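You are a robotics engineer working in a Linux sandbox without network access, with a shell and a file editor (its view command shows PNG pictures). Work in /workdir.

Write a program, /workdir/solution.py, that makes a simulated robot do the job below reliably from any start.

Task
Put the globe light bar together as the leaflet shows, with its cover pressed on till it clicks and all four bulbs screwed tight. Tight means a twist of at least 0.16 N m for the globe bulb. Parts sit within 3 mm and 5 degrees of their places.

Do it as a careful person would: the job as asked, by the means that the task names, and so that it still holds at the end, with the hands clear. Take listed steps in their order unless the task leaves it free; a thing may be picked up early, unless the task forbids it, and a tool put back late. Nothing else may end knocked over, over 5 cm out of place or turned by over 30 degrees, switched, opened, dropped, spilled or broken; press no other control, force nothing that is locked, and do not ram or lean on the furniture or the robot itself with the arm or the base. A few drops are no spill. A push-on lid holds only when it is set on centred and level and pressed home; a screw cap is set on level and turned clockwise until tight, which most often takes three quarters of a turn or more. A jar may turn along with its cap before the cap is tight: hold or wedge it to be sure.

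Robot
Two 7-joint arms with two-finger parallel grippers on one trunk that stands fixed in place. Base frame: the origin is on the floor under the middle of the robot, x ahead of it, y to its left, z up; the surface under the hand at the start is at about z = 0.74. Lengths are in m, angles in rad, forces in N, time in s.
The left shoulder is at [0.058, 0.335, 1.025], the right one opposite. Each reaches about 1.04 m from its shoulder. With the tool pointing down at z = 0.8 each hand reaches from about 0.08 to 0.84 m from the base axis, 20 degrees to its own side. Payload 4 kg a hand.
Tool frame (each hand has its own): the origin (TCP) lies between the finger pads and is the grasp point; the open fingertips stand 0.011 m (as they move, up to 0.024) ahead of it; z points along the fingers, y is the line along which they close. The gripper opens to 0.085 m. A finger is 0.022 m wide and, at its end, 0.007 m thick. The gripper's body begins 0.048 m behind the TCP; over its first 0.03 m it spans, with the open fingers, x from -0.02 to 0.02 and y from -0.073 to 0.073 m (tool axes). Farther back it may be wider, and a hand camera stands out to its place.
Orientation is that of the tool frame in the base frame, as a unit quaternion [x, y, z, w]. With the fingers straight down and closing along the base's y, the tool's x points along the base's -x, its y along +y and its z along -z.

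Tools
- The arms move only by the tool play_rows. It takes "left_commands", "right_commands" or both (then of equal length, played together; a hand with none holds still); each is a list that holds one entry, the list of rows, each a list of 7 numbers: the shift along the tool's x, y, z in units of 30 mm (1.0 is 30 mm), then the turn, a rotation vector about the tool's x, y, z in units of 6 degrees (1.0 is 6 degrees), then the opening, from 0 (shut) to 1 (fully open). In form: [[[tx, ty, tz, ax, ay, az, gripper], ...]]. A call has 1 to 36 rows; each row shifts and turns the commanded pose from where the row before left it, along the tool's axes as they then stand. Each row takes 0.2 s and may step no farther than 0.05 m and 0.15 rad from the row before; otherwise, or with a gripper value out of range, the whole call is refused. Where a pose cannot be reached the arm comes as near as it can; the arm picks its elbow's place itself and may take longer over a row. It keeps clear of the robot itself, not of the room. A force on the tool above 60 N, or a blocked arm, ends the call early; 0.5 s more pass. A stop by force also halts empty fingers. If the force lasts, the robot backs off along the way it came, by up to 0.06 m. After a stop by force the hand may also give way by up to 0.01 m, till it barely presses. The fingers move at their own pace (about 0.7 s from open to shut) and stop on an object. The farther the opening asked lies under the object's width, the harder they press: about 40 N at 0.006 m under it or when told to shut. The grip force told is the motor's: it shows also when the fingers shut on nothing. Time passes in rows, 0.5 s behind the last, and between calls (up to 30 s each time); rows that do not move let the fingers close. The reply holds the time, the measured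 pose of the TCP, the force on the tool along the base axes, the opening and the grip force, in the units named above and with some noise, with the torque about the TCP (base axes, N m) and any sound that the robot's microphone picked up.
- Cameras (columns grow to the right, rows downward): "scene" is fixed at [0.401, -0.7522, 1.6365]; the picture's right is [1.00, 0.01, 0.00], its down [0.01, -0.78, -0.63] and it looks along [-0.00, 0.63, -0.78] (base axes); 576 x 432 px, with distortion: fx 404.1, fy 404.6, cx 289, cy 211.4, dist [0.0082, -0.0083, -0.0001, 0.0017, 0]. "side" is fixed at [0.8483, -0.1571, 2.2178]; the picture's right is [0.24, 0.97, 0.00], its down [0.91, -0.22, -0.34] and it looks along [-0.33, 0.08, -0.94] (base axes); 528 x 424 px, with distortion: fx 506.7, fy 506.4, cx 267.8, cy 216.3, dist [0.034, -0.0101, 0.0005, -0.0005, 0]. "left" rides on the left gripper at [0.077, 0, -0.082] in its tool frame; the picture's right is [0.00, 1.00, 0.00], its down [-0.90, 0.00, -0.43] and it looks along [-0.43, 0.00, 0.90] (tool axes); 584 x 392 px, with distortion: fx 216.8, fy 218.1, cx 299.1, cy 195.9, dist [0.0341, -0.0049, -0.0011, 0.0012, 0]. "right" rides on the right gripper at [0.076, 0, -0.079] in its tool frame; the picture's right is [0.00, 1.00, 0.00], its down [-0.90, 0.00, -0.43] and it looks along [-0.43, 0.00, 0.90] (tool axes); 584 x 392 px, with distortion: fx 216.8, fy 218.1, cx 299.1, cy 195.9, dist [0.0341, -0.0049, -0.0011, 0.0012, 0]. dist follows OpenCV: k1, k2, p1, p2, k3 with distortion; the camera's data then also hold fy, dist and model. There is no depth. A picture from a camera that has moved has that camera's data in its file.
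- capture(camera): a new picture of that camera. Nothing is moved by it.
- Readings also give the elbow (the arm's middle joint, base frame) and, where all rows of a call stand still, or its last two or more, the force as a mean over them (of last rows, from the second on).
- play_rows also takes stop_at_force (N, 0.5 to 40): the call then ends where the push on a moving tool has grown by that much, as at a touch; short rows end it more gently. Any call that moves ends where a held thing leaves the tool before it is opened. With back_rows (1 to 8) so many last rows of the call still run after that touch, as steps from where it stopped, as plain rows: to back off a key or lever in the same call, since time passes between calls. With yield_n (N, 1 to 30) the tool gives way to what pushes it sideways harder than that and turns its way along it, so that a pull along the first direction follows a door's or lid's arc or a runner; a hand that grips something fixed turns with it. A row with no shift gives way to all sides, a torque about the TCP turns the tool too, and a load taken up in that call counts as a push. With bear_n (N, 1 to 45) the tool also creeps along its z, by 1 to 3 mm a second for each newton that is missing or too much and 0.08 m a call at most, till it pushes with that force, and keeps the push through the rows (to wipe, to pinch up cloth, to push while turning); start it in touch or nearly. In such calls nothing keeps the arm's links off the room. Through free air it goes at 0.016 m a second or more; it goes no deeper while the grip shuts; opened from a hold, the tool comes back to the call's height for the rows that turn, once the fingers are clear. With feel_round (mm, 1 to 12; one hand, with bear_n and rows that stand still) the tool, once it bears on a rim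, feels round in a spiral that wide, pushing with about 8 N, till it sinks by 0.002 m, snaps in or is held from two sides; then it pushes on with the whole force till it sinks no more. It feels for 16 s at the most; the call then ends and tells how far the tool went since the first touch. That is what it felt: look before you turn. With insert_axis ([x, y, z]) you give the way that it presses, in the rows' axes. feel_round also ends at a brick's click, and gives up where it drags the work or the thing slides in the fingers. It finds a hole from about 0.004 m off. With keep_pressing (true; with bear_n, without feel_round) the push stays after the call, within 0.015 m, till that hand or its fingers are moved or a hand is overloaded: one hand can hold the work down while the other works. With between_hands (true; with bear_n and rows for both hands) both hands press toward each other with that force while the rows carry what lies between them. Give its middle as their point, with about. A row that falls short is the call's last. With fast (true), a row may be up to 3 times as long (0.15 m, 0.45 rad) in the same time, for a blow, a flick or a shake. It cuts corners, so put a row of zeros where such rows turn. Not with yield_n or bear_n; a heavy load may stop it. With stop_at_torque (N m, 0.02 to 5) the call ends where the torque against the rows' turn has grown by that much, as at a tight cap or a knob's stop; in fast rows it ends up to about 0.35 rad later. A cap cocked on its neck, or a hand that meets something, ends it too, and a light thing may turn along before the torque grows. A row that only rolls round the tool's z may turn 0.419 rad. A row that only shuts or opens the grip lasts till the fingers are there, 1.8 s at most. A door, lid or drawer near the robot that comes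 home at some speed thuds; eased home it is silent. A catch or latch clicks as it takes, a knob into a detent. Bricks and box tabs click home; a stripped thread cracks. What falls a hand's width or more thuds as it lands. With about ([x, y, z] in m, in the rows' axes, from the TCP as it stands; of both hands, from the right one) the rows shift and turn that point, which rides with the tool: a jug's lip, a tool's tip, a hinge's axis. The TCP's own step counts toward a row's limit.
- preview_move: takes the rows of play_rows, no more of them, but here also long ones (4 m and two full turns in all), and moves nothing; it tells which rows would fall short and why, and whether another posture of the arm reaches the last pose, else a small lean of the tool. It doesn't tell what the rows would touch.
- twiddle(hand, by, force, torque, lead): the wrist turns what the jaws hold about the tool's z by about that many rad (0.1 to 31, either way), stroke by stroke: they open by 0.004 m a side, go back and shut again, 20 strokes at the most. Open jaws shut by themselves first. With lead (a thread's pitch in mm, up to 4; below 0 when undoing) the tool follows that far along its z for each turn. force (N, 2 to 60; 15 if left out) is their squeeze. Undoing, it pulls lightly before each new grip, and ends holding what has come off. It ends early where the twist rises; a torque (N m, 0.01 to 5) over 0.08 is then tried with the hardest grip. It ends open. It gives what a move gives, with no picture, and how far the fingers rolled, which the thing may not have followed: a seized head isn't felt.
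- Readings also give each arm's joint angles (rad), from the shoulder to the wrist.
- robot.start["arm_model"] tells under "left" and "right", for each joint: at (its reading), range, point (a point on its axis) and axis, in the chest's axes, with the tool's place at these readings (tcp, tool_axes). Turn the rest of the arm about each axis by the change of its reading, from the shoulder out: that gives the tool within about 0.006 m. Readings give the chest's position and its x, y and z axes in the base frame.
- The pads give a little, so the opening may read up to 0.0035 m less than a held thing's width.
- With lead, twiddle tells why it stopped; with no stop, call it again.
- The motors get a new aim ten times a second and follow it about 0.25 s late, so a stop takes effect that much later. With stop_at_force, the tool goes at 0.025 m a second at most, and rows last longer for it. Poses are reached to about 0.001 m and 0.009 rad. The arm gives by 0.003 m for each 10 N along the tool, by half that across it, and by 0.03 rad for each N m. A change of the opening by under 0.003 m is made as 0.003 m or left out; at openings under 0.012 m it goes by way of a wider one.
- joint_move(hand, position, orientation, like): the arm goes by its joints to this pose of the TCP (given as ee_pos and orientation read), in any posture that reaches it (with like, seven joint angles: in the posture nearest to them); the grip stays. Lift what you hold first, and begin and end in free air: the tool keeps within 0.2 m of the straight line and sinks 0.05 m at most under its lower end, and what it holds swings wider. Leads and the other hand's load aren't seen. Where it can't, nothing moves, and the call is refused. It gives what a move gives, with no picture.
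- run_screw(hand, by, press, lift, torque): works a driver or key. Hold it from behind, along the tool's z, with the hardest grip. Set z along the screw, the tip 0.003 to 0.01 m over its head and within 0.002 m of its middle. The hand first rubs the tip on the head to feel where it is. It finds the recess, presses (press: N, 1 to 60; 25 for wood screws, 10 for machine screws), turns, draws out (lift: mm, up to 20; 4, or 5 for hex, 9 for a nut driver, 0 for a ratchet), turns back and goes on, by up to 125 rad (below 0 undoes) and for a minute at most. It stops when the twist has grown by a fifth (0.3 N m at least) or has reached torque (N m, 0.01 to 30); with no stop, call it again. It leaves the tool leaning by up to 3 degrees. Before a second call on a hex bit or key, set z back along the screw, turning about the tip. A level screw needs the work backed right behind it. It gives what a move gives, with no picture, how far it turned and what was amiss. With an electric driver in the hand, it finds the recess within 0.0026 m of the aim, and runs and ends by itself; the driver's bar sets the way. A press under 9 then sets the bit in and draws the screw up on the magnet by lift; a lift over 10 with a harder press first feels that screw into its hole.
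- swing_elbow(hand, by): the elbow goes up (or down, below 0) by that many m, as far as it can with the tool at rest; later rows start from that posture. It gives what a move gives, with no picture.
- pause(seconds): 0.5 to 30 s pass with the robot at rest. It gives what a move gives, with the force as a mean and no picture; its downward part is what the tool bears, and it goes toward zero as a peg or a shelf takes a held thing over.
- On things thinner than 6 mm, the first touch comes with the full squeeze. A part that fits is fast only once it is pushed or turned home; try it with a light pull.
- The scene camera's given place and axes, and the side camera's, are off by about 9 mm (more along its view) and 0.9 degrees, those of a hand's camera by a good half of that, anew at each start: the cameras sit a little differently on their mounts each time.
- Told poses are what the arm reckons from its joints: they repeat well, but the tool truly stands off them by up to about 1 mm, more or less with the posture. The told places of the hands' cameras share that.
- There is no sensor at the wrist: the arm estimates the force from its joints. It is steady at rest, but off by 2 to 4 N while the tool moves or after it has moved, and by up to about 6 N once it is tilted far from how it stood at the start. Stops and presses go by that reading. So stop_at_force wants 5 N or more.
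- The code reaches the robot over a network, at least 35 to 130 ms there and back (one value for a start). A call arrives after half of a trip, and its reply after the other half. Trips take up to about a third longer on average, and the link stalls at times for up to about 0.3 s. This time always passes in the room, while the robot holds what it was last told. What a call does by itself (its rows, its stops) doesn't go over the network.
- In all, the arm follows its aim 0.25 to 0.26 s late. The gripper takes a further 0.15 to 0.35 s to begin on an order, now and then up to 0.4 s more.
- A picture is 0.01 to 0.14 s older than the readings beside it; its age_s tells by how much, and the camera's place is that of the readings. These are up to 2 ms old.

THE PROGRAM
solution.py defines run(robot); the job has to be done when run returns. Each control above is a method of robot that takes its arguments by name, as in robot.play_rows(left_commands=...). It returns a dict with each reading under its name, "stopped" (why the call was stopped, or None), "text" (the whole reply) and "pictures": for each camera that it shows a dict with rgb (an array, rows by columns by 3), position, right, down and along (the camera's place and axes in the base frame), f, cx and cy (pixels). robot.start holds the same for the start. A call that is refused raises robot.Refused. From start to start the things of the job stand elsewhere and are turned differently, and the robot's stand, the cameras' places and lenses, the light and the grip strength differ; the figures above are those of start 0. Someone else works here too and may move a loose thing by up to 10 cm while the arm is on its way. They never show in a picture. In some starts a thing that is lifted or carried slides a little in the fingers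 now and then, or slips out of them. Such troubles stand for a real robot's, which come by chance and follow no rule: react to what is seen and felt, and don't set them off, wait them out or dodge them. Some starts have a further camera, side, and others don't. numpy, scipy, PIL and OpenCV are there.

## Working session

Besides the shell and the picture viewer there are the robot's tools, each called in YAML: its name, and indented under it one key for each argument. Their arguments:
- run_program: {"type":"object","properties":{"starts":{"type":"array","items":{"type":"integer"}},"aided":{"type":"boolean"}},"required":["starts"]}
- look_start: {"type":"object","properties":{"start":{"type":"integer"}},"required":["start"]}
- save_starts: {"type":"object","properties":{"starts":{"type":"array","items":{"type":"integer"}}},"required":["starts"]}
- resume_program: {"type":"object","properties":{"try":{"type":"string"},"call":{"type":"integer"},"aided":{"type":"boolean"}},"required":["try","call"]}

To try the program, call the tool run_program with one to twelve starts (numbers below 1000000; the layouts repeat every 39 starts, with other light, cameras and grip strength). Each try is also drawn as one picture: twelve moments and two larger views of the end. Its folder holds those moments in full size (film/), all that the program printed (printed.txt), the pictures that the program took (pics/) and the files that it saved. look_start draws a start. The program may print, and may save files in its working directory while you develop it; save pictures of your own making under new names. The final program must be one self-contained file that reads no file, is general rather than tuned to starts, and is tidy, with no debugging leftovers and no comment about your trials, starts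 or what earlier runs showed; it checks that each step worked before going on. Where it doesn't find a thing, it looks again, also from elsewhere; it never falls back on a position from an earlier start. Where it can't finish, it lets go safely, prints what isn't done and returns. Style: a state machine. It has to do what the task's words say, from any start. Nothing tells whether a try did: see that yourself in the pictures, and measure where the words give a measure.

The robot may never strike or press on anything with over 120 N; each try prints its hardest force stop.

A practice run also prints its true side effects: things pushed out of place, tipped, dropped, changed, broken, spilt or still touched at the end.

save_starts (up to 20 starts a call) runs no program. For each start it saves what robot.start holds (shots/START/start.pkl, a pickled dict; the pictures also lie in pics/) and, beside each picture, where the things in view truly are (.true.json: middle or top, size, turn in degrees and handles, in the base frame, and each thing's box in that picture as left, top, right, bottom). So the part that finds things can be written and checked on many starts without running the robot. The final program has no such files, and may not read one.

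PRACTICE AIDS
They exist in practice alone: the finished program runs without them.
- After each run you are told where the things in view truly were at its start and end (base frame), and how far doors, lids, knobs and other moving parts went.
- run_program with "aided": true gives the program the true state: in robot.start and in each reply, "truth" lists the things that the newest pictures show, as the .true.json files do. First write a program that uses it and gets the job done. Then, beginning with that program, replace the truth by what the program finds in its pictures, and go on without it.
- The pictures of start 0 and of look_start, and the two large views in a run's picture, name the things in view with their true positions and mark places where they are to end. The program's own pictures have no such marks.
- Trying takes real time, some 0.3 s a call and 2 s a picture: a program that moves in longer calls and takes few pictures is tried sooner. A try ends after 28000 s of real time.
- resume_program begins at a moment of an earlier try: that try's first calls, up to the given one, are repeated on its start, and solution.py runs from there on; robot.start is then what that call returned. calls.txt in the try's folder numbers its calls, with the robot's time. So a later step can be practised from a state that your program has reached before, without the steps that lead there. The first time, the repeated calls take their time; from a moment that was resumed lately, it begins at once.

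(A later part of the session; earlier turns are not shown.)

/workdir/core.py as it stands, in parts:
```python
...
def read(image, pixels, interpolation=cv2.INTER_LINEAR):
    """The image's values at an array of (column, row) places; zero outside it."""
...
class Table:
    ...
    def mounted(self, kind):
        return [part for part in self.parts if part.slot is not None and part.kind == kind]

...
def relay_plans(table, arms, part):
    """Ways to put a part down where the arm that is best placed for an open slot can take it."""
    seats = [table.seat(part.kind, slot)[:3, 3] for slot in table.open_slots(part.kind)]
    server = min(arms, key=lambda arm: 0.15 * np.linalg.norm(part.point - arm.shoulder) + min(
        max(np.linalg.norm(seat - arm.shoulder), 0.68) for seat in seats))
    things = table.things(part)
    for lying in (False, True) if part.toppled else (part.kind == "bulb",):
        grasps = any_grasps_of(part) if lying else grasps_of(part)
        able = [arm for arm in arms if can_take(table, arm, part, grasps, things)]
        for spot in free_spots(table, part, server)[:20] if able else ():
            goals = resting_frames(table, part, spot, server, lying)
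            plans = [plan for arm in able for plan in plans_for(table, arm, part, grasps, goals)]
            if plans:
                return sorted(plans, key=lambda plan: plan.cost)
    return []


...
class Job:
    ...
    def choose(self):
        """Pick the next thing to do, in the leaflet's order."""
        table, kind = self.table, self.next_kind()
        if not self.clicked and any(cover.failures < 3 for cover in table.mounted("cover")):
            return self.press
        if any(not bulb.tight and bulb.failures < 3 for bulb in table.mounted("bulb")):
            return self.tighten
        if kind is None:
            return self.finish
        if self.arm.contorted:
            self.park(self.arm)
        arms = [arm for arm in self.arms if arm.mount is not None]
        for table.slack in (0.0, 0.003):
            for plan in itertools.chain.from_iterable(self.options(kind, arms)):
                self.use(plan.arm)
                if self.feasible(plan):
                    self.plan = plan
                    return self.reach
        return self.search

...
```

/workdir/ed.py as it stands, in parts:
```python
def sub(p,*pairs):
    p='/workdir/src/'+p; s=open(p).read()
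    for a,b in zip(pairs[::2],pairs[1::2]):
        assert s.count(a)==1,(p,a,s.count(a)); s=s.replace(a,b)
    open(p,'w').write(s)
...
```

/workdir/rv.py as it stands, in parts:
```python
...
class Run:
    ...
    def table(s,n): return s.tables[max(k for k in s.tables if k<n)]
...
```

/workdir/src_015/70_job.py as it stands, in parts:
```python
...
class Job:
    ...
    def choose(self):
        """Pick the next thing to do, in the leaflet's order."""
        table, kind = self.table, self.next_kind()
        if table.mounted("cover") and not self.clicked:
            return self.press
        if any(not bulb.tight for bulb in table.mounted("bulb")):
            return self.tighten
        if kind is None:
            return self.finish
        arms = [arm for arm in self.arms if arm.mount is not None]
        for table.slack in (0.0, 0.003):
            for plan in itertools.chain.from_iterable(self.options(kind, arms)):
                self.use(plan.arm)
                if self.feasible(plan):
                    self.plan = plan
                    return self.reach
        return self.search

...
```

run_program:
  starts: [38,39,40,41,42,44,45,46,47,48,49,70]
  aided: true

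```text
start 38: the program ran to its end; ended at 950 s after 374 calls; force stops 0; side effects: none; picture: runs/023_start38/film.png
truly, at the start (base frame, m): porcelain lampholder middle [0.7, 0.123, 0.762], turned -102.0 degrees; brass sleeve middle [0.677, -0.095, 0.753], turned -62.0 degrees; porcelain lampholder middle [0.579, 0.321, 0.762], turned -62.0 degrees; brass sleeve middle [0.448, 0.264, 0.753], turned 94.0 degrees; porcelain lampholder middle [0.408, -0.271, 0.762], turned 132.0 degrees; brass sleeve middle [0.516, -0.233, 0.753], turned -117.0 degrees; porcelain lampholder middle [0.507, -0.442, 0.762], turned -69.0 degrees; brass sleeve middle [0.536, -0.101, 0.753], turned 159.0 degrees; chrome cover middle [0.446, -0.004, 0.75], turned -96.0 degrees; globe bulb middle [0.523, 0.188, 0.76], turned -156.0 degrees; globe bulb middle [0.551, 0.496, 0.76], turned 38.0 degrees; globe bulb middle [0.477, -0.323, 0.76], turned 178.0 degrees; globe bulb middle [0.597, -0.454, 0.76], turned 159.0 degrees
truly, at the end (base frame, m): porcelain lampholder middle [0.588, 0.047, 0.766], turned -90.0 degrees; brass sleeve middle [0.588, -0.048, 0.776], turned -61.0 degrees; porcelain lampholder middle [0.588, 0.142, 0.766], turned -90.0 degrees; brass sleeve middle [0.588, 0.142, 0.776], turned 79.0 degrees; porcelain lampholder middle [0.588, -0.143, 0.766], turned 90.0 degrees; brass sleeve middle [0.588, -0.143, 0.776], turned -115.0 degrees; porcelain lampholder middle [0.588, -0.047, 0.766], turned 0.0 degrees; brass sleeve middle [0.588, 0.047, 0.776], turned 175.0 degrees; chrome cover middle [0.588, 0.0, 0.753], turned -90.0 degrees; globe bulb middle [0.588, 0.047, 0.807], turned -166.0 degrees; globe bulb middle [0.588, 0.142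, 0.807], turned 54.0 degrees; globe bulb middle [0.588, -0.143, 0.807], turned 175.0 degrees; globe bulb middle [0.588, -0.047, 0.807], turned 166.0 degrees
Done.
calls 374 real 1021

start 39: the program ran to its end; ended at 719 s after 402 calls; force stops 0; side effects: lb sleeve3 on the floor; picture: runs/023_start39/film.png
truly, at the start (base frame, m): porcelain lampholder middle [0.443, 0.448, 0.762], turned 153.0 degrees; brass sleeve middle [0.545, 0.042, 0.753], turned 93.0 degrees; porcelain lampholder middle [0.425, 0.122, 0.762], turned 24.0 degrees; brass sleeve middle [0.685, 0.386, 0.753], turned -73.0 degrees; porcelain lampholder middle [0.363, -0.423, 0.762], turned -175.0 degrees; brass sleeve middle [0.547, -0.051, 0.753], turned 144.0 degrees; porcelain lampholder middle [0.435, -0.487, 0.762], turned 61.0 degrees; brass sleeve middle [0.474, -0.285, 0.753], turned 102.0 degrees; chrome cover middle [0.345, -0.065, 0.75], turned -88.0 degrees; globe bulb middle [0.346, 0.185, 0.76], turned -49.0 degrees; globe bulb middle [0.613, 0.504, 0.76], turned 168.0 degrees; globe bulb middle [0.428, -0.097, 0.76], turned -103.0 degrees; globe bulb middle [0.435, -0.348, 0.76], turned 81.0 degrees; light bar leaflet middle [0.747, 0.055, 0.873], turned -73.0 degrees
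truly, at the end (base frame, m): porcelain lampholder middle [0.488, 0.047, 0.766], turned 90.0 degrees; brass sleeve middle [0.488, -0.046, 0.776], turned 93.0 degrees; porcelain lampholder middle [0.489, 0.142, 0.766], turned 90.0 degrees; brass sleeve middle [0.489, 0.142, 0.776], turned -103.0 degrees; porcelain lampholder middle [0.488, -0.143, 0.766], turned -180.0 degrees; brass sleeve middle [0.488, -0.143, 0.776], turned 143.0 degrees; porcelain lampholder middle [0.488, -0.047, 0.766], turned 90.0 degrees; brass sleeve middle [-0.803, -0.835, 0.013], turned -18.0 degrees; chrome cover middle [0.488, 0.0, 0.753], turned -90.0 degrees; globe bulb middle [0.346, 0.185, 0.76], turned -49.0 degrees; globe bulb middle [0.613, 0.504, 0.76], turned 168.0 degrees; globe bulb middle [0.376, -0.085, 0.76], turned 170.0 degrees; globe bulb middle [0.435, -0.348, 0.76], turned 81.0 degrees
carry: stopped in row 10 (right hand): the held thing left the tool; the commanded pose is now the measured one
Not done: 1 sleeve(s) not mounted; 4 bulb(s) not mounted
calls 402 real 792

start 40: the program ran to its end; ended at 964 s after 369 calls; force stops 0; side effects: none; picture: runs/023_start40/film.png
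truly, at the start (base frame, m): porcelain lampholder middle [0.538, 0.249, 0.762], turned 47.0 degrees; brass sleeve middle [0.439, 0.297, 0.753], turned -90.0 degrees; porcelain lampholder middle [0.446, 0.359, 0.762], turned 121.0 degrees; brass sleeve middle [0.713, 0.301, 0.753], turned 88.0 degrees; porcelain lampholder middle [0.465, -0.288, 0.762], turned -98.0 degrees; brass sleeve middle [0.81, -0.233, 0.753], turned 51.0 degrees; porcelain lampholder middle [0.345, -0.129, 0.762], turned 99.0 degrees; brass sleeve middle [0.668, -0.199, 0.753], turned -13.0 degrees; chrome cover middle [0.437, -0.033, 0.75], turned 90.0 degrees; globe bulb middle [0.468, 0.471, 0.76], turned 118.0 degrees; globe bulb middle [0.667, 0.112, 0.76], turned -16.0 degrees; globe bulb middle [0.569, -0.308, 0.76], turned 73.0 degrees; globe bulb middle [0.471, -0.418, 0.76], turned -36.0 degrees; light bar leaflet middle [0.84, 0.04, 0.873], turned -95.0 degrees
truly, at the end (base frame, m): porcelain lampholder middle [0.538, 0.143, 0.766], turned 90.0 degrees; brass sleeve middle [0.538, 0.142, 0.776], turned -106.0 degrees; porcelain lampholder middle [0.538, 0.047, 0.766], turned 91.0 degrees; brass sleeve middle [0.538, 0.048, 0.776], turned 58.0 degrees; porcelain lampholder middle [0.538, -0.048, 0.766], turned -89.0 degrees; brass sleeve middle [0.538, -0.048, 0.776], turned 66.0 degrees; porcelain lampholder middle [0.538, -0.142, 0.766], turned 90.0 degrees; brass sleeve middle [0.538, -0.142, 0.776], turned 2.0 degrees; chrome cover middle [0.538, 0.0, 0.753], turned 90.0 degrees; globe bulb middle [0.538, 0.143, 0.807], turned 105.0 degrees; globe bulb middle [0.538, 0.047, 0.807], turned -134.0 degrees; globe bulb middle [0.538, -0.048, 0.807], turned 127.0 degrees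; globe bulb middle [0.538, -0.142, 0.807], turned -66.0 degrees
Done.
calls 369 real 993

start 41: the program ran to its end; ended at 997 s after 384 calls; force stops 0; side effects: none; picture: runs/023_start41/film.png
truly, at the start (base frame, m): porcelain lampholder middle [0.472, 0.2, 0.762], turned -42.0 degrees; brass sleeve middle [0.373, 0.237, 0.753], turned -55.0 degrees; porcelain lampholder middle [0.398, 0.121, 0.762], turned -153.0 degrees; brass sleeve middle [0.487, 0.28, 0.753], turned -39.0 degrees; porcelain lampholder middle [0.61, 0.017, 0.762], turned 158.0 degrees; brass sleeve middle [0.461, -0.563, 0.753], turned -161.0 degrees; porcelain lampholder middle [0.476, -0.147, 0.762], turned -136.0 degrees; brass sleeve middle [0.735, -0.505, 0.753], turned -103.0 degrees; chrome cover middle [0.374, -0.13, 0.75], turned -95.0 degrees; globe bulb middle [0.617, 0.095, 0.76], turned -158.0 degrees; globe bulb middle [0.679, 0.354, 0.76], turned -96.0 degrees; globe bulb middle [0.408, -0.446, 0.76], turned 33.0 degrees; globe bulb middle [0.523, -0.315, 0.768], turned -82.0 degrees
truly, at the end (base frame, m): porcelain lampholder middle [0.538, 0.042, 0.766], turned -91.0 degrees; brass sleeve middle [0.538, 0.043, 0.776], turned -69.0 degrees; porcelain lampholder middle [0.538, -0.053, 0.766], turned -91.0 degrees; brass sleeve middle [0.538, -0.052, 0.776], turned -60.0 degrees; porcelain lampholder middle [0.538, -0.148, 0.766], turned -180.0 degrees; brass sleeve middle [0.538, -0.243, 0.776], turned -115.0 degrees; porcelain lampholder middle [0.538, -0.243, 0.766], turned 179.0 degrees; brass sleeve middle [0.537, -0.148, 0.776], turned -73.0 degrees; chrome cover middle [0.538, -0.1, 0.753], turned -90.0 degrees; globe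 bulb middle [0.538, 0.042, 0.807], turned 171.0 degrees; globe bulb middle [0.538, -0.053, 0.807], turned 177.0 degrees; globe bulb middle [0.538, -0.243, 0.807], turned 121.0 degrees; globe bulb middle [0.538, -0.148, 0.807], turned 81.0 degrees
Done.
calls 384 real 1060

start 42: the program ran to its end; ended at 917 s after 364 calls; force stops 0; side effects: none; picture: runs/023_start42/film.png
truly, at the start (base frame, m): porcelain lampholder middle [0.479, -0.243, 0.762], turned 82.0 degrees; brass sleeve middle [0.921, -0.359, 0.753], turned 123.0 degrees; porcelain lampholder middle [0.52, -0.202, 0.762], turned -131.0 degrees; brass sleeve middle [0.878, -0.311, 0.753], turned 165.0 degrees; porcelain lampholder middle [0.497, -0.759, 0.762], turned -47.0 degrees; brass sleeve middle [0.245, -0.592, 0.753], turned 115.0 degrees; porcelain lampholder middle [0.317, -0.511, 0.762], turned 123.0 degrees; brass sleeve middle [0.219, -0.784, 0.753], turned -160.0 degrees; chrome cover middle [0.507, -0.339, 0.75], turned 45.0 degrees; globe bulb middle [0.648, -0.509, 0.76], turned -160.0 degrees; globe bulb middle [0.702, -0.113, 0.76], turned -175.0 degrees; globe bulb middle [0.219, -0.501, 0.76], turned -117.0 degrees; globe bulb middle [0.416, -0.634, 0.76], turned 108.0 degrees; light bar leaflet middle [0.734, -0.626, 0.873], turned -141.0 degrees
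truly, at the end (base frame, m): porcelain lampholder middle [0.488, -0.485, 0.766], turned 44.0 degrees; brass sleeve middle [0.623, -0.35, 0.776], turned 92.0 degrees; porcelain lampholder middle [0.555, -0.417, 0.766], turned -134.0 degrees; brass sleeve middle [0.555, -0.417, 0.776], turned 137.0 degrees; porcelain lampholder middle [0.623, -0.35, 0.766], turned -44.0 degrees; brass sleeve middle [0.421, -0.552, 0.776], turned 145.0 degrees; porcelain lampholder middle [0.421, -0.552, 0.766], turned 134.0 degrees; brass sleeve middle [0.488, -0.484, 0.776], turned -114.0 degrees; chrome cover middle [0.522, -0.451, 0.753], turned 45.0 degrees; globe bulb middle [0.488, -0.485, 0.807], turned -94.0 degrees; globe bulb middle [0.623, -0.35, 0.807], turned -98.0 degrees; globe bulb middle [0.421, -0.552, 0.807], turned -148.0 degrees; globe bulb middle [0.555, -0.417, 0.807], turned 171.0 degrees
Done.
calls 364 real 1010

start 44: the program ran to its end; ended at 962 s after 387 calls; force stops 0; side effects: none; picture: runs/023_start44/film.png
truly, at the start (base frame, m): porcelain lampholder middle [0.549, 0.293, 0.762], turned -54.0 degrees; brass sleeve middle [0.493, 0.145, 0.753], turned -71.0 degrees; porcelain lampholder middle [0.522, 0.405, 0.762], turned -103.0 degrees; brass sleeve middle [0.619, 0.25, 0.753], turned -80.0 degrees; porcelain lampholder middle [0.503, 0.036, 0.762], turned 90.0 degrees; brass sleeve middle [0.483, -0.108, 0.753], turned -42.0 degrees; porcelain lampholder middle [0.764, -0.152, 0.762], turned 7.0 degrees; brass sleeve middle [0.792, -0.078, 0.753], turned -137.0 degrees; chrome cover middle [0.568, 0.0, 0.75], turned -90.0 degrees; globe bulb middle [0.645, 0.079, 0.766], turned 125.0 degrees; globe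 bulb middle [0.782, 0.074, 0.76], turned -64.0 degrees; globe bulb middle [0.796, -0.222, 0.76], turned 175.0 degrees; globe bulb middle [0.665, -0.23, 0.76], turned -66.0 degrees
truly, at the end (base frame, m): porcelain lampholder middle [0.688, 0.047, 0.766], turned -90.0 degrees; brass sleeve middle [0.688, 0.142, 0.776], turned -56.0 degrees; porcelain lampholder middle [0.688, 0.142, 0.766], turned -91.0 degrees; brass sleeve middle [0.688, 0.048, 0.776], turned -92.0 degrees; porcelain lampholder middle [0.688, -0.047, 0.766], turned 90.0 degrees; brass sleeve middle [0.688, -0.143, 0.776], turned -55.0 degrees; porcelain lampholder middle [0.688, -0.143, 0.766], turned 0.0 degrees; brass sleeve middle [0.688, -0.047, 0.776], turned -136.0 degrees; chrome cover middle [0.688, 0.0, 0.753], turned -90.0 degrees; globe bulb middle [0.688, 0.047, 0.807], turned 135.0 degrees; globe bulb middle [0.688, 0.142, 0.807], turned -116.0 degrees; globe bulb middle [0.688, -0.047, 0.807], turned 140.0 degrees; globe bulb middle [0.688, -0.143, 0.807], turned -124.0 degrees
Done.
calls 387 real 1005

start 45: the program ran to its end; ended at 979 s after 373 calls; force stops 0; side effects: none; picture: runs/023_start45/film.png
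truly, at the start (base frame, m): porcelain lampholder middle [0.571, 0.167, 0.762], turned -2.0 degrees; brass sleeve middle [0.444, 0.392, 0.753], turned 98.0 degrees; porcelain lampholder middle [0.334, 0.276, 0.762], turned 128.0 degrees; brass sleeve middle [0.331, 0.447, 0.753], turned -178.0 degrees; porcelain lampholder middle [0.446, -0.227, 0.762], turned -14.0 degrees; brass sleeve middle [0.457, -0.432, 0.753], turned -141.0 degrees; porcelain lampholder middle [0.665, -0.412, 0.762], turned -126.0 degrees; brass sleeve middle [0.405, -0.047, 0.753], turned -15.0 degrees; chrome cover middle [0.333, 0.048, 0.75], turned -89.0 degrees; globe bulb middle [0.527, 0.276, 0.76], turned -122.0 degrees; globe bulb middle [0.4, 0.181, 0.76], turned 116.0 degrees; globe bulb middle [0.591, 0.019, 0.76], turned -158.0 degrees; globe bulb middle [0.632, -0.248, 0.76], turned 85.0 degrees; light bar leaflet middle [0.778, 0.002, 0.873], turned -92.0 degrees
truly, at the end (base frame, m): porcelain lampholder middle [0.488, 0.097, 0.766], turned 0.0 degrees; brass sleeve middle [0.488, 0.098, 0.776], turned 55.0 degrees; porcelain lampholder middle [0.488, 0.192, 0.766], turned 180.0 degrees; brass sleeve middle [0.488, 0.193, 0.776], turned 131.0 degrees; porcelain lampholder middle [0.488, -0.092, 0.766], turned 1.0 degrees; brass sleeve middle [0.488, -0.092, 0.776], turned -97.0 degrees; porcelain lampholder middle [0.488, 0.003, 0.766], turned -89.0 degrees; brass sleeve middle [0.488, 0.002, 0.776], turned 0.0 degrees; chrome cover middle [0.488, 0.05, 0.753], turned -90.0 degrees; globe bulb middle [0.488, 0.003, 0.807], turned 156.0 degrees; globe bulb middle [0.488, 0.192, 0.807], turned -156.0 degrees; globe bulb middle [0.488, 0.097, 0.807], turned -171.0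 degrees; globe bulb middle [0.488, -0.092, 0.807], turned 110.0 degrees
Done.
calls 373 real 1034

start 46: the program ran to its end; ended at 1006 s after 398 calls; force stops 0; side effects: none; picture: runs/023_start46/film.png
truly, at the start (base frame, m): porcelain lampholder middle [0.798, 0.385, 0.762], turned 85.0 degrees; brass sleeve middle [0.772, 0.167, 0.753], turned -164.0 degrees; porcelain lampholder middle [0.531, 0.368, 0.762], turned 27.0 degrees; brass sleeve middle [0.519, 0.213, 0.753], turned -130.0 degrees; porcelain lampholder middle [0.823, -0.412, 0.762], turned 156.0 degrees; brass sleeve middle [0.595, -0.107, 0.753], turned 176.0 degrees; porcelain lampholder middle [0.714, -0.163, 0.762], turned -83.0 degrees; brass sleeve middle [0.866, -0.334, 0.753], turned 111.0 degrees; chrome cover middle [0.49, -0.02, 0.75], turned -103.0 degrees; globe bulb middle [0.681, 0.094, 0.766], turned 51.0 degrees; globe bulb middle [0.598, 0.34, 0.76], turned 118.0 degrees; globe bulb middle [0.725, -0.098, 0.76], turned -20.0 degrees; globe bulb middle [0.518, -0.409, 0.76], turned 144.0 degrees
truly, at the end (base frame, m): porcelain lampholder middle [0.638, 0.048, 0.766], turned 91.0 degrees; brass sleeve middle [0.638, 0.047, 0.776], turned -178.0 degrees; porcelain lampholder middle [0.638, 0.142, 0.766], turned 0.0 degrees; brass sleeve middle [0.638, 0.142, 0.776], turned -153.0 degrees; porcelain lampholder middle [0.638, -0.048, 0.766], turned 180.0 degrees; brass sleeve middle [0.638, -0.142, 0.776], turned 176.0 degrees; porcelain lampholder middle [0.638, -0.143, 0.766], turned -89.0 degrees; brass sleeve middle [0.639, -0.048, 0.776], turned 140.0 degrees; chrome cover middle [0.638, 0.0, 0.753], turned -90.0 degrees; globe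 bulb middle [0.638, 0.048, 0.807], turned 42.0 degrees; globe bulb middle [0.638, 0.142, 0.807], turned 102.0 degrees; globe bulb middle [0.638, -0.048, 0.807], turned -82.0 degrees; globe bulb middle [0.638, -0.143, 0.807], turned 159.0 degrees
Done.
calls 398 real 1055

start 47: the program ran to its end; ended at 981 s after 399 calls; force stops 0; side effects: none; picture: runs/023_start47/film.png
truly, at the start (base frame, m): porcelain lampholder middle [0.728, 0.162, 0.762], turned -28.0 degrees; brass sleeve middle [0.516, 0.507, 0.753], turned -130.0 degrees; porcelain lampholder middle [0.644, 0.362, 0.762], turned -9.0 degrees; brass sleeve middle [0.573, 0.062, 0.753], turned -4.0 degrees; porcelain lampholder middle [0.476, -0.295, 0.762], turned 88.0 degrees; brass sleeve middle [0.705, 0.002, 0.753], turned 70.0 degrees; porcelain lampholder middle [0.777, -0.159, 0.762], turned -37.0 degrees; brass sleeve middle [0.597, -0.397, 0.753], turned -3.0 degrees; chrome cover middle [0.475, 0.019, 0.75], turned -90.0 degrees; globe bulb middle [0.755, 0.28, 0.76], turned 36.0 degrees; globe bulb middle [0.682, 0.506, 0.76], turned 21.0 degrees; globe bulb middle [0.867, -0.323, 0.76], turned -172.0 degrees; globe bulb middle [0.683, -0.115, 0.766], turned -44.0 degrees
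truly, at the end (base frame, m): porcelain lampholder middle [0.638, 0.097, 0.766], turned 0.0 degrees; brass sleeve middle [0.638, 0.098, 0.776], turned -176.0 degrees; porcelain lampholder middle [0.638, 0.192, 0.766], turned 1.0 degrees; brass sleeve middle [0.638, 0.192, 0.776], turned 11.0 degrees; porcelain lampholder middle [0.638, -0.092, 0.766], turned 90.0 degrees; brass sleeve middle [0.638, 0.003, 0.776], turned 68.0 degrees; porcelain lampholder middle [0.638, 0.002, 0.766], turned 0.0 degrees; brass sleeve middle [0.638, -0.093, 0.776], turned 28.0 degrees; chrome cover middle [0.638, 0.05, 0.753], turned -90.0 degrees; globe bulb middle [0.638, 0.097, 0.807], turned 63.0 degrees; globe bulb middle [0.638, 0.192, 0.807], turned -20.0 degrees; globe bulb middle [0.638, 0.002, 0.807], turned -74.0 degrees; globe bulb middle [0.638, -0.092, 0.807], turned 121.0 degrees
Done.
calls 399 real 1036

start 48: the program ran to its end; ended at 877 s after 337 calls; force stops 0; side effects: none; picture: runs/023_start48/film.png
truly, at the start (base frame, m): porcelain lampholder middle [0.478, 0.464, 0.762], turned -151.0 degrees; brass sleeve middle [0.376, 0.362, 0.753], turned -37.0 degrees; porcelain lampholder middle [0.518, 0.301, 0.762], turned 59.0 degrees; brass sleeve middle [0.428, 0.293, 0.753], turned -39.0 degrees; porcelain lampholder middle [0.43, -0.339, 0.762], turned 63.0 degrees; brass sleeve middle [0.482, -0.1, 0.753], turned -24.0 degrees; porcelain lampholder middle [0.52, -0.424, 0.762], turned -26.0 degrees; brass sleeve middle [0.38, -0.23, 0.753], turned -155.0 degrees; chrome cover middle [0.394, 0.064, 0.75], turned -93.0 degrees; globe bulb middle [0.63, 0.014, 0.76], turned 112.0 degrees; globe bulb middle [0.615, 0.508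, 0.76], turned 112.0 degrees; globe bulb middle [0.606, -0.196, 0.76], turned 113.0 degrees; globe bulb middle [0.486, -0.269, 0.76], turned 178.0 degrees; light bar leaflet middle [0.797, 0.101, 0.873], turned -91.0 degrees
truly, at the end (base frame, m): porcelain lampholder middle [0.538, 0.142, 0.766], turned -180.0 degrees; brass sleeve middle [0.538, 0.142, 0.776], turned -67.0 degrees; porcelain lampholder middle [0.538, 0.047, 0.766], turned 1.0 degrees; brass sleeve middle [0.538, 0.048, 0.776], turned -69.0 degrees; porcelain lampholder middle [0.538, -0.142, 0.766], turned 91.0 degrees; brass sleeve middle [0.538, -0.047, 0.776], turned -21.0 degrees; porcelain lampholder middle [0.538, -0.048, 0.766], turned 1.0 degrees; brass sleeve middle [0.538, -0.142, 0.776], turned -155.0 degrees; chrome cover middle [0.538, 0.0, 0.753], turned -90.0 degrees; globe bulb middle [0.538, 0.047, 0.807], turned 158.0 degrees; globe bulb middle [0.538, 0.142, 0.807], turned 98.0 degrees; globe bulb middle [0.538, -0.048, 0.807], turned 159.0 degrees; globe bulb middle [0.538, -0.142, 0.807], turned 173.0 degrees
Done.
calls 337 real 916

start 49: the program ran to its end; ended at 1100 s after 466 calls; force stops 0; side effects: none; picture: runs/023_start49/film.png
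truly, at the start (base frame, m): porcelain lampholder middle [0.711, 0.344, 0.762], turned 63.0 degrees; brass sleeve middle [0.652, -0.096, 0.753], turned 88.0 degrees; porcelain lampholder middle [0.857, 0.149, 0.762], turned 34.0 degrees; brass sleeve middle [0.439, 0.173, 0.753], turned -161.0 degrees; porcelain lampholder middle [0.579, -0.511, 0.762], turned 1.0 degrees; brass sleeve middle [0.653, -0.283, 0.753], turned 157.0 degrees; porcelain lampholder middle [0.48, -0.481, 0.762], turned 87.0 degrees; brass sleeve middle [0.669, -0.576, 0.753], turned 161.0 degrees; chrome cover middle [0.478, -0.142, 0.75], turned -74.0 degrees; globe bulb middle [0.615, 0.129, 0.76], turned 56.0 degrees; globe bulb middle [0.536, 0.265, 0.76], turned 131.0 degrees; globe bulb middle [0.477, -0.419, 0.76], turned -12.0 degrees; globe bulb middle [0.772, -0.413, 0.76], turned -81.0 degrees; light bar leaflet middle [0.883, -0.155, 0.873], turned -75.0 degrees
truly, at the end (base frame, m): porcelain lampholder middle [0.588, 0.042, 0.766], turned 0.0 degrees; brass sleeve middle [0.588, -0.148, 0.776], turned 88.0 degrees; porcelain lampholder middle [0.588, -0.053, 0.766], turned -89.0 degrees; brass sleeve middle [0.588, 0.042, 0.776], turned -162.0 degrees; porcelain lampholder middle [0.588, -0.148, 0.766], turned -1.0 degrees; brass sleeve middle [0.588, -0.243, 0.776], turned 157.0 degrees; porcelain lampholder middle [0.588, -0.243, 0.766], turned 89.0 degrees; brass sleeve middle [0.588, -0.053, 0.776], turned -153.0 degrees; chrome cover middle [0.588, -0.1, 0.753], turned -90.0 degrees; globe bulb middle [0.588, 0.042, 0.807], turned 110.0 degrees; globe bulb middle [0.588, -0.053, 0.807], turned -140.0 degrees; globe bulb middle [0.588, -0.243, 0.807], turned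 -74.0 degrees; globe bulb middle [0.588, -0.148, 0.807], turned -70.0 degrees
carry: stopped in row 4 (left hand): the held thing left the tool; the commanded pose is now the measured one
Done.
calls 466 real 1180

start 70: the program ran to its end; ended at 968 s after 384 calls; force stops 0; side effects: none; picture: runs/023_start70/film.png
truly, at the start (base frame, m): porcelain lampholder middle [0.486, 0.449, 0.762], turned -42.0 degrees; brass sleeve middle [0.409, 0.24, 0.753], turned 102.0 degrees; porcelain lampholder middle [0.352, 0.27, 0.762], turned -94.0 degrees; brass sleeve middle [0.335, 0.457, 0.753], turned 57.0 degrees; porcelain lampholder middle [0.319, -0.01, 0.762], turned -169.0 degrees; brass sleeve middle [0.475, -0.208, 0.753], turned 12.0 degrees; porcelain lampholder middle [0.328, -0.206, 0.762], turned 178.0 degrees; brass sleeve middle [0.326, -0.287, 0.753], turned -25.0 degrees; chrome cover middle [0.398, -0.015, 0.75], turned -91.0 degrees; globe bulb middle [0.456, 0.131, 0.785], turned -142.0 degrees; globe bulb middle [0.679, 0.453, 0.76], turned 179.0 degrees; globe bulb middle [0.603, -0.048, 0.76], turned -82.0 degrees; globe bulb middle [0.532, -0.418, 0.76], turned 117.0 degrees; light bar leaflet middle [0.8, 0.078, 0.873], turned -101.0 degrees
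truly, at the end (base frame, m): porcelain lampholder middle [0.488, 0.002, 0.766], turned -89.0 degrees; brass sleeve middle [0.488, 0.192, 0.776], turned 102.0 degrees; porcelain lampholder middle [0.488, 0.192, 0.766], turned -89.0 degrees; brass sleeve middle [0.488, 0.098, 0.776], turned 11.0 degrees; porcelain lampholder middle [0.488, 0.097, 0.766], turned 179.0 degrees; brass sleeve middle [0.488, 0.003, 0.776], turned 27.0 degrees; porcelain lampholder middle [0.488, -0.092, 0.766], turned 180.0 degrees; brass sleeve middle [0.488, -0.092, 0.776], turned -14.0 degrees; chrome cover middle [0.488, 0.05, 0.753], turned -90.0 degrees; globe bulb middle [0.488, 0.192, 0.807], turned 37.0 degrees; globe bulb middle [0.488, 0.097, 0.807], turned 60.0 degrees; globe bulb middle [0.488, 0.002, 0.807], turned -51.0 degrees; globe bulb middle [0.488, -0.092, 0.807], turned 162.0 degrees
Done.
calls 384 real 1018
```

```bash
cd /workdir; python3 brief.py 023_start{38,39,40,41,42,44,45,46,47,48,49,70} | sed -E 's/\|#[0-9]+ //g; s/^## ([^ ]*).*/\1/; s/ t1[89]!//g' | cut -c1-420; grep -B12 -A6 "held thing left" runs/023_start39/log.txt | grep -E "==|#" | cut -c1-190
```

```text
023_start38
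y-89.8 y-90.1 Lh0^v Rh3^v Rh2^v Rh1^vv Rc0^v [press#136] SNAP32 Ls0^v Ls1^v Rs3^v Rs2^v Rb3 [look_round#225] Rb3^v t18 t1! Lb0 [look_round#263] Lb0^v t17 t2! Lb1^v t14 t4! noprev noprev noprev noprev noprev Rb>^ Rb2^v t18 t1! [finish#373]
023_start39
y-90.1 y-90.0 Lh0^v Lh1^v Rh3^v Rh2^v Rc0^v [press#128] SNAP20 Rs3^ STOP#144 [recover#144] THUD#145 [look_round#145] Rs3^v Rs2^v Ls0^v [search#212] [search#235] [search#259] [search#282] [search#305] [search#330] [search#353] [search#376] [search#400] [finish#400]
023_start40
y-90.0 y-90.1 Lh0^v Lh1 [look_round#54] Rh3^v Rh2^v Lh1^v Lc0^v [press#143] SNAP32 Ls0^v Ls1^v Rs3^v Rs2^ S0.00 v Rb3^v t15 t4! Lb0^v t18 t1! Lb1^v t15 t4! Rb>^ Rb2^v t17 t1! [finish#368]
023_start41
y-90.0 y-90.1 Rb>^ Rh3^v Rh2^v Rh1 [look_round#97] Lh0^v Lh1^v Rc0^v [press#164] SNAP20 Rs3^v Ls0^v Ls1^v Rs2^v Rb3^v t18 t1! Rb2^v t17 t2! Lb0^v t14 t5! [search#340] Lb1^v t13 t5! [finish#383]
023_start42
y-134.9 Rh3^v Rh2^v Rh1 [look_round#63] Rh1^v Rh0^v Rc0^v [press#129] SNAP20 Rs3^v Rs2^v Rs1^v Rs0^ S0.00 v Rb3^v t14 t4! Rb2^v t18 t1! Rb>^ Rb1^v t15 t4! Rb>^ Rb0^v t15 t4! [finish#363]
023_start44
y-90.0 y-89.6 Lb>^ Lh0^v Lb>^ Lh1^v Lh2^v Lh3^v Lc0^v [press#166] SNAP32 Rs3^v Ls0^v Ls1^v Ls2^ S0.00 v Rb3^v t14 t5! Lb0^v t14 t5! Lb1^v t17 t2! Rb>^ Rb2^v t17 t2! [finish#386]
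023_start45
y-89.9 y-90.0 Lh0^v Lh1^v Rh3^v [search#95] Rh2^v Rc0^vv [press#158] SNAP20 Ls0^v Ls1^v Ls2^v Rs3^v Lb0^v t17 t2! Lb1^v t14 t5! Rb3^v t18 t1! Lb>^ Lb2^v t14 t5! [finish#372]
023_start46
y-90.1 y-89.9 Lb>^ Rs>^ Rh3^v Lh0^v Lh1^v Rh2^v Rc0^v [press#170] SNAP32 Ls0 [look_round#182] Ls0^v Ls1^v Rs3^v Rs2^v Rb3^v t18 t1! Lb0^v t17 t1! Lb1^v t17 t2! Rb>^ Rb2^v t14 t5! [finish#397]
023_start47
y-90.0 y-89.9 Rb>^ Rh3 [look_round#54] Rh3^v Rh2^v Lh0^v Lh1^vv Lc0^v [press#169] SNAP32 Ls0^v Ls1^v Ls2^v Rs3^v Rb3^v t17 t2! Lb0^v t14 t5! Lb>^ Lb1^v t17 t2! Rb>^ Rb2^v t14 t5! [finish#398]
023_start48
y-89.9 y-90.0 Lh0^v Lh1^v Rh3^v Rh2^v Rc0^v [press#136] SNAP20 Ls0^v Ls1^v Ls2^v Rs3^v Rb3^v t18 t1! Rb2^v t18 t1! Rb1^v t17 t1! Lb0^v t18 t1! [finish#336]
023_start49
y-89.9 y-90.0 Rh3^v Rh2^v Lh0 [look_round#78] Lh0^v Lh1^ STOP#111 [recover#111] [look_round#112] Lh1^vvvvvvvvvvvv [take_back#189] Lh1^vv Rc0^vvv [press#250] SNAP20 Rs3^v Rs2^v Ls0^v Rs1^v Rb3^v t15 t4! Lb0^v t17 t2! Lb1^v t14 t5! Rb>^ Rb2^v t18 t1! [finish#465]
023_start70
y-90.1 y-90.0 Lb>^ Lh0^v Lh1^v Lh2^v Rh3^v Rc0^v [press#151] SNAP20 Ls0^v Ls1 [look_round#181] Rs3^v Rs2^v Ls1^v Lb0^v t18 t1! Rb3^v t18 t1! Rb2^v t15 t4! Lb>^ Lb1^v t17 t1! [finish#383]
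   #138 capture right
== grip #138 real 280
   #139 r play2 t226 1.0s 475.8 -284.3 806.3 f60 t0 F [0.3, -1.2, 1.2] gap 48.4 J [-0.068, 0.618, 1.0]   
   #140 r play9 t228 2.1s 475.4 -285.0 772.5 f60 t0 F [-0.6, -1.5, 1.9] gap 48.4 J [-0.072, 0.525, 1.004] {'stop_at_force': 8.0}  
   #141 r play1 t230 2.0s 475.3 -284.9 772.7 f60 t0 F [-0.6, -1.3, 1.8] gap 34.4 J [-0.072, 0.525, 1.005]   
== carry #141 real 285
   #142 r play4 t232 2.1s 475.5 -284.9 832.4 f60 t0 F [-0.2, -1.0, -0.8] gap 34.4 J [-0.073, 0.693, 1.007]   
   #143 capture right
   #144 r play10 t235 3.7s 488.0 -141.8 875.0 f75 t0 F [0.4, -0.5, 0.6] gap 23.6 J [0.005, 0.89, 0.894]   STOP:stopped in row 10 (right hand): the held thing left the tool; the commanded pos
== recover #144 real 292
   #145 r play2 t236 1.1s 488.0 -141.8 889.9 f75 t0 F [-1.1, -1.0, -1.3] gap 26.8 J [0.005, 0.932, 0.892]  heard: thud 
== look_round #145 real 293
   #146 r play3 t237 1.3s 488.1 -141.9 930.3 f75 t0 F [-0.7, -1.3, -0.2] gap 26.8 J [0.007, 1.044, 0.89]   
   #147 r play2 t238 1.4s 488.1 -142.0 940.1 f75 t0 F [-0.6, -0.3, -0.2] gap 84.8 J [0.009, 1.07, 0.89]   
   #148 capture right
```

```bash
cd /workdir && awk '/STOP.*held thing left/,/== take_back/' runs/023_start49/log.txt | grep -E "==|fit l|fit seat|truth|stop_at" | cut -c1-130 | head -24;  awk '/== take_back/,/== press/' runs/023_start49/log.txt | grep -E "==|fit l|fit seat|truth|stop_at" | cut -c1-130 | head -42 | tail -36
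```

```text
== recover #111 real 226
== look_round #112 real 227
== choose #117 real 237
== reach #118 real 238 left holder 863.6 168.5 740.0 y14.5 t0.0 slot 1 cost 4.8 goal 588.1 -52.0 744.0 y-0.0 t0.0
== grip #122 real 245
   #124 l play9 t208 1.8s 859.3 168.9 784.0 f-16 t23 F [-0.4, -0.2, 1.6] gap 39.5 J [0.037, 0.864, 0.086] {'stop_at_force': 8.0}  
== carry #125 real 249
      fit look_at_load holder q0.72 n67 d -0.2 -0.1 0.0 r [-0.  -0.2  0.4]
      fit look_at_load holder q0.74 n71 d -2.3 0.4 0.4 r [-0.1 -2.2 -0.9]
      fit look_at_load holder q0.71 n103 d -2.8 -0.7 1.0 r [ 0.1 -4.4  2. ]
      truth-est holder -0.2 -0.4 -1.6 tilt 0 est 0 yaw 14.0 est 13.7
== insert #128 real 258
      fit look_at_load holder q0.63 n69 d 0.0 0.0 0.0 r [-0.  -0.  -0.4]
      fit look_at_load holder q0.67 n73 d -2.1 0.2 0.5 r [-0.1 -2.  -0.4]
      fit look_at_load holder q0.63 n89 d -3.4 0.6 0.7 r [-0.1 -5.3 -1.3]
      truth-est holder -0.5 -0.0 -1.3 tilt 0 est 0 yaw 0.0 est 0.1
      fit seat_in bar q0.87 n132 d 0.6 0.1 0.1 r [ 0. -0. -0.]
   #135 l play10 t222 2.8s 585.6 -50.3 803.4 f-30 t23 F [-1.1, 0.4, -1.5] gap 26.8 J [0.129, 0.37, -0.23] {'stop_at_force': 8.0}  
   #139 l play10 t228 2.9s 584.7 -50.4 803.5 f-30 t24 F [2.3, 0.5, 0.0] gap 26.8 J [0.129, 0.363, -0.239] {'stop_at_force': 8.0}  
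   #143 l play10 t234 2.2s 585.3 -50.5 803.3 f-30 t23 F [0.0, -0.2, 2.4] gap 26.8 J [0.127, 0.377, -0.234] {'stop_at_force': 8.0} 
      fit look_at_load holder q0.71 n71 d -2.0 0.6 -0.2 r [-0.  -0.1 -1.2]
      fit look_at_load holder q0.74 n71 d -2.1 0.6 -0.7 r [-0.  -0.4 -1.3]
      fit look_at_load holder q0.69 n85 d -3.5 0.6 -0.9 r [-0.  -5.2 -1.5]
      truth-est holder 0.8 -0.4 -0.2 tilt 2 est 0 yaw 3.0 est 1.1
   #194 l play15 t303 4.5s 422.8 278.2 785.9 f-106 t22 F [0.5, 0.8, 1.4] gap 26.8 J [0.372, 0.63, 1.595] {'stop_at_force': 6.0}  S
== choose #197 real 391
== reach #198 real 392 left holder 423.1 277.3 740.0 y18.2 t0.0 slot 1 cost 0.1 goal 588.1 -52.0 744.0 y-0.0 t0.0
== grip #202 real 398
   #204 l play9 t316 1.8s 422.9 276.9 785.0 f34 t0 F [-0.6, -0.3, 0.0] gap 38.7 J [0.033, 0.45, -0.766] {'stop_at_force': 8.0}  
== carry #205 real 403
      fit look_at_load holder q0.70 n87 d -0.2 -0.0 -0.1 r [ 0.1 -0.2 -1.6]
      fit look_at_load holder q0.74 n87 d -0.3 -0.1 -0.6 r [ 0.3 -0.9 -1.5]
      fit look_at_load holder q0.56 n90 d -3.1 -0.2 -6.1 r [ 0.1  1.8 -0.3]
      truth-est holder 0.6 0.0 0.2 tilt 0 est 0 yaw -71.0 est 20.0
== insert #208 real 415
      fit look_at_load holder q0.82 n86 d -0.2 0.1 -0.1 r [ 0.  -0.1  0.7]
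      fit look_at_load holder q0.82 n86 d -0.0 0.1 -0.5 r [ 0.2 -0.4  0.9]
      fit look_at_load holder q0.64 n91 d -3.1 -0.2 -5.6 r [0.1 2.7 1.7]
      truth-est holder 0.4 -0.5 0.6 tilt 0 est 0 yaw -91.0 est -0.8
      fit seat_in bar q0.83 n189 d 0.5 0.1 0.1 r [-0.  0.  0.]
   #214 l play10 t331 2.8s 587.8 -52.4 802.9 f14 t0 F [1.5, -1.0, -0.4] gap 26.5 J [0.093, 1.159, -0.925] {'stop_at_force': 8.0}  
   #219 l play10 t339 4.5s 587.6 -52.4 788.4 f15 t0 F [-0.7, -2.0, 0.3] gap 26.5 J [0.087, 1.122, -0.929] {'stop_at_force': 8.0}  
== check #221 real 443
== choose #222 real 444
== reach #224 real 450 right cover 478.6 -141.4 740.0 y105.8 t0.0 slot 0 cost 2.1 goal 588.0 -99.5 742.0 y90.0 t0.0
== grip #228 real 455
   #230 r play9 t357 1.5s 478.6 -141.5 771.1 f106 t0 F [-1.5, -1.6, 0.6] gap 68.9 J [-0.131, 0.616, 1.543] {'stop_at_force': 8.0} 
== carry #231 real 459
      fit look_at_load cover q0.84 n95 d 0.5 0.3 -0.0 r [-0.  -0.1  0. ]
      fit look_at_load cover q0.86 n94 d 0.7 0.3 -0.2 r [-0.  -0.3  0. ]
      fit look_at_load cover q0.84 n94 d 0.4 0.3 -12.9 r [-0.1 -0.3  0. ]
      truth-est cover -0.8 -0.9 -0.2 tilt 0 est 0 yaw -74.0 est 105.8
== insert #234 real 465
      fit look_at_load cover q0.81 n94 d -0.1 -0.1 -0.0 r [ 0.  -0.   0.1]
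      fit look_at_load cover q0.80 n94 d -0.2 -0.1 0.1 r [0.  0.  0.1]
      fit look_at_load cover q0.82 n95 d -1.0 -0.3 -12.1 r [ 0.1 -0.3 -0.1]
      truth-est cover -0.4 -0.7 0.1 tilt 1 est 0 yaw -90.0 est 90.2
      fit seat_in bar q0.65 n90 d 0.6 0.2 0.0 r [0.  0.  0.1]
   #239 r play13 t371 3.7s 588.9 -101.2 783.6 f90 t0 F [-2.1, -0.8, 1.1] gap 55.9 J [-0.202, 0.918, 1.312] {'stop_at_force': 12.0}
   #243 r play13 t378 7.7s 589.2 -101.6 783.6 f90 t0 F [-2.6, -1.0, 3.1] gap 55.9 J [-0.185, 0.916, 1.302] {'stop_at_force': 12.0}
```

```bash
cd /workdir && python3 - <<'E'
from ed import *
sub('60_plan.py','''    server = min(arms, key=lambda arm: 0.15 * np.linalg.norm(part.point - arm.shoulder) + min(
        max(np.linalg.norm(seat - arm.shoulder), 0.68) for seat in seats))
''','''    server = min(arms, key=lambda arm: 0.15 * np.linalg.norm(part.point - arm.shoulder) + min(
        (max(np.linalg.norm(seat - arm.shoulder), 0.68) for seat in seats), default=0))
''')
sub('70_job.py','''        if not self.clicked and any(cover.failures < 3 for cover in table.mounted("cover")):
            return self.press
''','''        if table.mounted("cover") and not self.clicked:
            return self.press if table.mounted("cover")[0].failures < 3 else self.finish
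''')
E
python3 build.py; awk 'length>100{print FILENAME":"FNR": "$0}' src/*.py | sed 's/^src\///; s/_[a-z]*\.py//' | cut -c1-135; python3 - <<'E'
import ast,re,collections
s=open('/workdir/core.py').read(); t=ast.parse(s)
names=[n.name for n in ast.walk(t) if isinstance(n,(ast.FunctionDef,ast.ClassDef))]+[x.id for n in t.body if isinstance(n,ast.Assign) for x in ast.walk(n.targets[0]) if isinstance(x,ast.Name)]+[n.attr for n in ast.walk(t) if isinstance(n,ast.Attribute) and isinstance(n.ctx,ast.Store)]
print('unused:',{n for n in names if len(re.findall(r'\b%s\b'%n,s))<2})
for f in ast.walk(t):
    if isinstance(f,ast.FunctionDef):
        st={n.id for n in ast.walk(f) if isinstance(n,ast.Name) and isinstance(n.ctx,ast.Store)}|{a.arg for a in f.args.args}; ld={n.id for n in ast.walk(f) if isinstance(n,ast.Name) and isinstance(n.ctx,ast.Load)}
        if st-ld-{'_','self'}: print(f.name,st-ld-{'_','self'})
print(len(s.splitlines()))
E
```

```text
00:258:     margins = [np.full(len(part), 0.25 * (spacing - 0.008)) for part, spacing in zip(parts, spacings)]
20:87:     way, near, far = (1, SLEEVE_HEIGHT, 0.0) if eye[2] > SLEEVE_HEIGHT / 2 else (-1, 0.0, SLEEVE_HEIGHT)
20:94:             circle(UP * near, 0.0178, BRASS), circle(UP * (near - way * 0.0006), 0.0142, np.negative(BRASS)),
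20:233:         reaches = [np.clip(far / view.scale(frame[:3, 3]), 4, 40) if search else 4 for view in views]
30:13:     wide = grid(points.mean((0, 1)), (len(points) // 2 + border) * step, step, points[0, 0, 2] - TABLE)
30:91:         ring, mouth = lowest(around(view.pale, 0.0112), 0.6), around(view.pale, 0.0035, count=6).mean(1)
30:116:         return lowest(around(view.white, 0.009), 0.3) * np.sqrt(edge * np.minimum(lowest(inner, 0.25) * 2, 1))
30:148:     """Likely directions from a globe to its base, which rests on something unless the globe is wedged."""
30:149:     azimuths, droops = np.meshgrid(np.arange(0, 2 * np.pi, 0.05), np.arange(KINDS["bulb"].slope, -0.7, -0.04))
30:161:         step = view.value(view.image, points + 0.0012 * across) - view.value(view.image, points - 0.0012 * across)
30:193:             found = fit("bulb", bulb_frame(globe, way), [view], (0.0005, 0.0005, 0, 0, 0.04 * propped, 0.05),
30:200:     """Fit a part that stands or lies with its middle near a point; known is what was seen there before."""
30:219:     propped = fit(kind, flat.frame, [view], (0.002, 0.002, 0.002, 0.1, 0.1, 0.05), others, pose(middle))
40:10:         self.slack = 0.0        # by how much the hand's margin may shrink where nothing else will do
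40:53:         """For each point, the distance to the table top, the walls, the clutter and these things."""
40:64:         return (self.room(np.stack([apply(tool, points) for tool in tools]), things) - margins).min()
40:70:         return found.quality > quality and found.count > 30 and abs(found.frame[2, 3] - seat[2, 3]) < 0.005
40:73:         """Scan the newest of some pictures for a missing part, which may have fallen over or into a slot."""
40:78:         quality = {"holder": 0.58, "cover": 0.64}.get(kind, 0.52)      # the bar has much the same edges
40:81:             if np.linalg.norm(seat[:3, 3] - view.eye) < 0.36 and self.shows_seated(view, kind, slot, quality):
40:93:         postures = [("bulb", True), ("holder", False), ("sleeve", False)] + [(kind, True) for kind in toppled]
40:99:                     new.kind == part.kind and apart(new.frame, part.frame) < 0.004 for _, new in found):
40:100:                 found += filter(None, [self.examine(part.kind, part.toppled, part.middle, view, small)])
40:115:         """The quality and the part, if a picture bears out a part there, clear of the clutter at the back."""
40:120:         if (distance > 0.5 or not self.on_mat(middle, -0.02) or local(self.axes, middle)[1] > self.high[1] - 0.12
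40:137:                 if part.seen_from < 1.2 * old.seen_from or (distance > 0.008 and old.kind == part.kind):
60:49:         spins = [side + aslant for side in (0, np.pi) for aslant in ((0, -0.25, 0.25) if leans else (0,))]
60:72:     return np.array([plumb @ pose(rotation=turn(UP * spin) @ turn(Y_AXIS * lean)) @ pose(-UP * kind.behind)
60:111:     cost = (arm.strain(picks, HOVER) + arm.strain(places, HOVER) + 60 * np.linalg.norm(held_at, axis=1)
60:114:             + min(part.failures, 2) * np.sin(facing_of(picks) + 2.4 * part.failures))   # try other sides
60:173:     frames = frames[[clearance(apply(frame, part_skin(part.kind)), things).min() > 0.02 for frame in frames]]
60:177:     return frames[[not lying or can_take(table, arm, thing, grasps_of(thing), things, 2.3) for thing in laid]]
60:210:     filled = [Thing(kind, table.seat(kind, slot)) for kind in kinds for slot in range(KINDS[kind].count)]
60:211:     return not any(can_take(table, arm, part, any_grasps_of(part), table.fixtures() + filled) for arm in arms)
60:259:             if arm.strain(tool, 0.02) < np.inf and table.hand_room([tool], FULL_GAP, table.things()) > 0.02:
70:97:         return self.view_of(point, distance, facing_of(arm.tool) - swing * np.sign(arm.roll(arm.tool)))
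70:114:         firm = fit(part.kind, frame, [view], (0.001, 0.0007, 0.0004, 0.004, 0.008, spin), pivot=pivot)
70:135:             found = fit("socket", holder, [view], (0.0012, 0.0012, 0.0002, 0, 0, 0), [self.plan.part])
70:175:                 pictures = {name: self.robot.capture(camera=name)["pictures"][name] for name in pictures}
70:241:             if part.kind in ("sleeve", "bulb") and part.failures < 6 and in_the_way(table, arms, part):
70:244:             np.linalg.norm(pair[0].point - pair[1].shoulder) + 0.2 * (pair[0].failures + pair[0].toppled)
70:252:             others = [other for other in table.loose() if other is not part and other.kind != "cover"]
70:277:         spots = [apply(table.axes, (u, v, 0)) for u in (-0.48, -0.24, 0, 0.24, 0.48) for v in (-0.1, 0.16)]
70:298:             self.travel(raised(planned, height)) if height == HOVER else arm.move(raised(planned, height))
70:299:             shaded = part.failures >= 2 and part.kind != "cover"    # it was found here again and again
70:316:             found = fit("cover", before, [view], (0.002, 0.002, 0, 0, 0, 0.01), self.table.things(part))
70:387:                         or table.hand_room([tool], arm.gap + NARROW, table.things(plan.part)) < -0.001):
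70:391:             aim = self.placing(shifted(seat, kind.play * (along * pads + across * np.cross(UP, pads)))
70:408:             view = self.arm.look() if swing is None else self.view_from_aside(part.point, 0.13, swing)
70:448:         """Press the cover with the shut fingers till it clicks: in its middle, else toward its ends."""
70:475:         """Take a bulb that stands in its holder from above, and screw it in till the twist is reached."""
70:479:         tools = np.array([aimed(bulb.point + UP * KINDS["bulb"].behind, -UP, facing) for facing in SPINS])
70:483:         tool = tools[np.argmin(arm.strain(tools) + 0.1 * np.abs(arm.roll(tools) - arm.roll(arm.tool)))]
70:540:         missing += ["the cover has not clicked" for _ in self.table.mounted("cover") if not self.clicked]
unused: set()
2024
```

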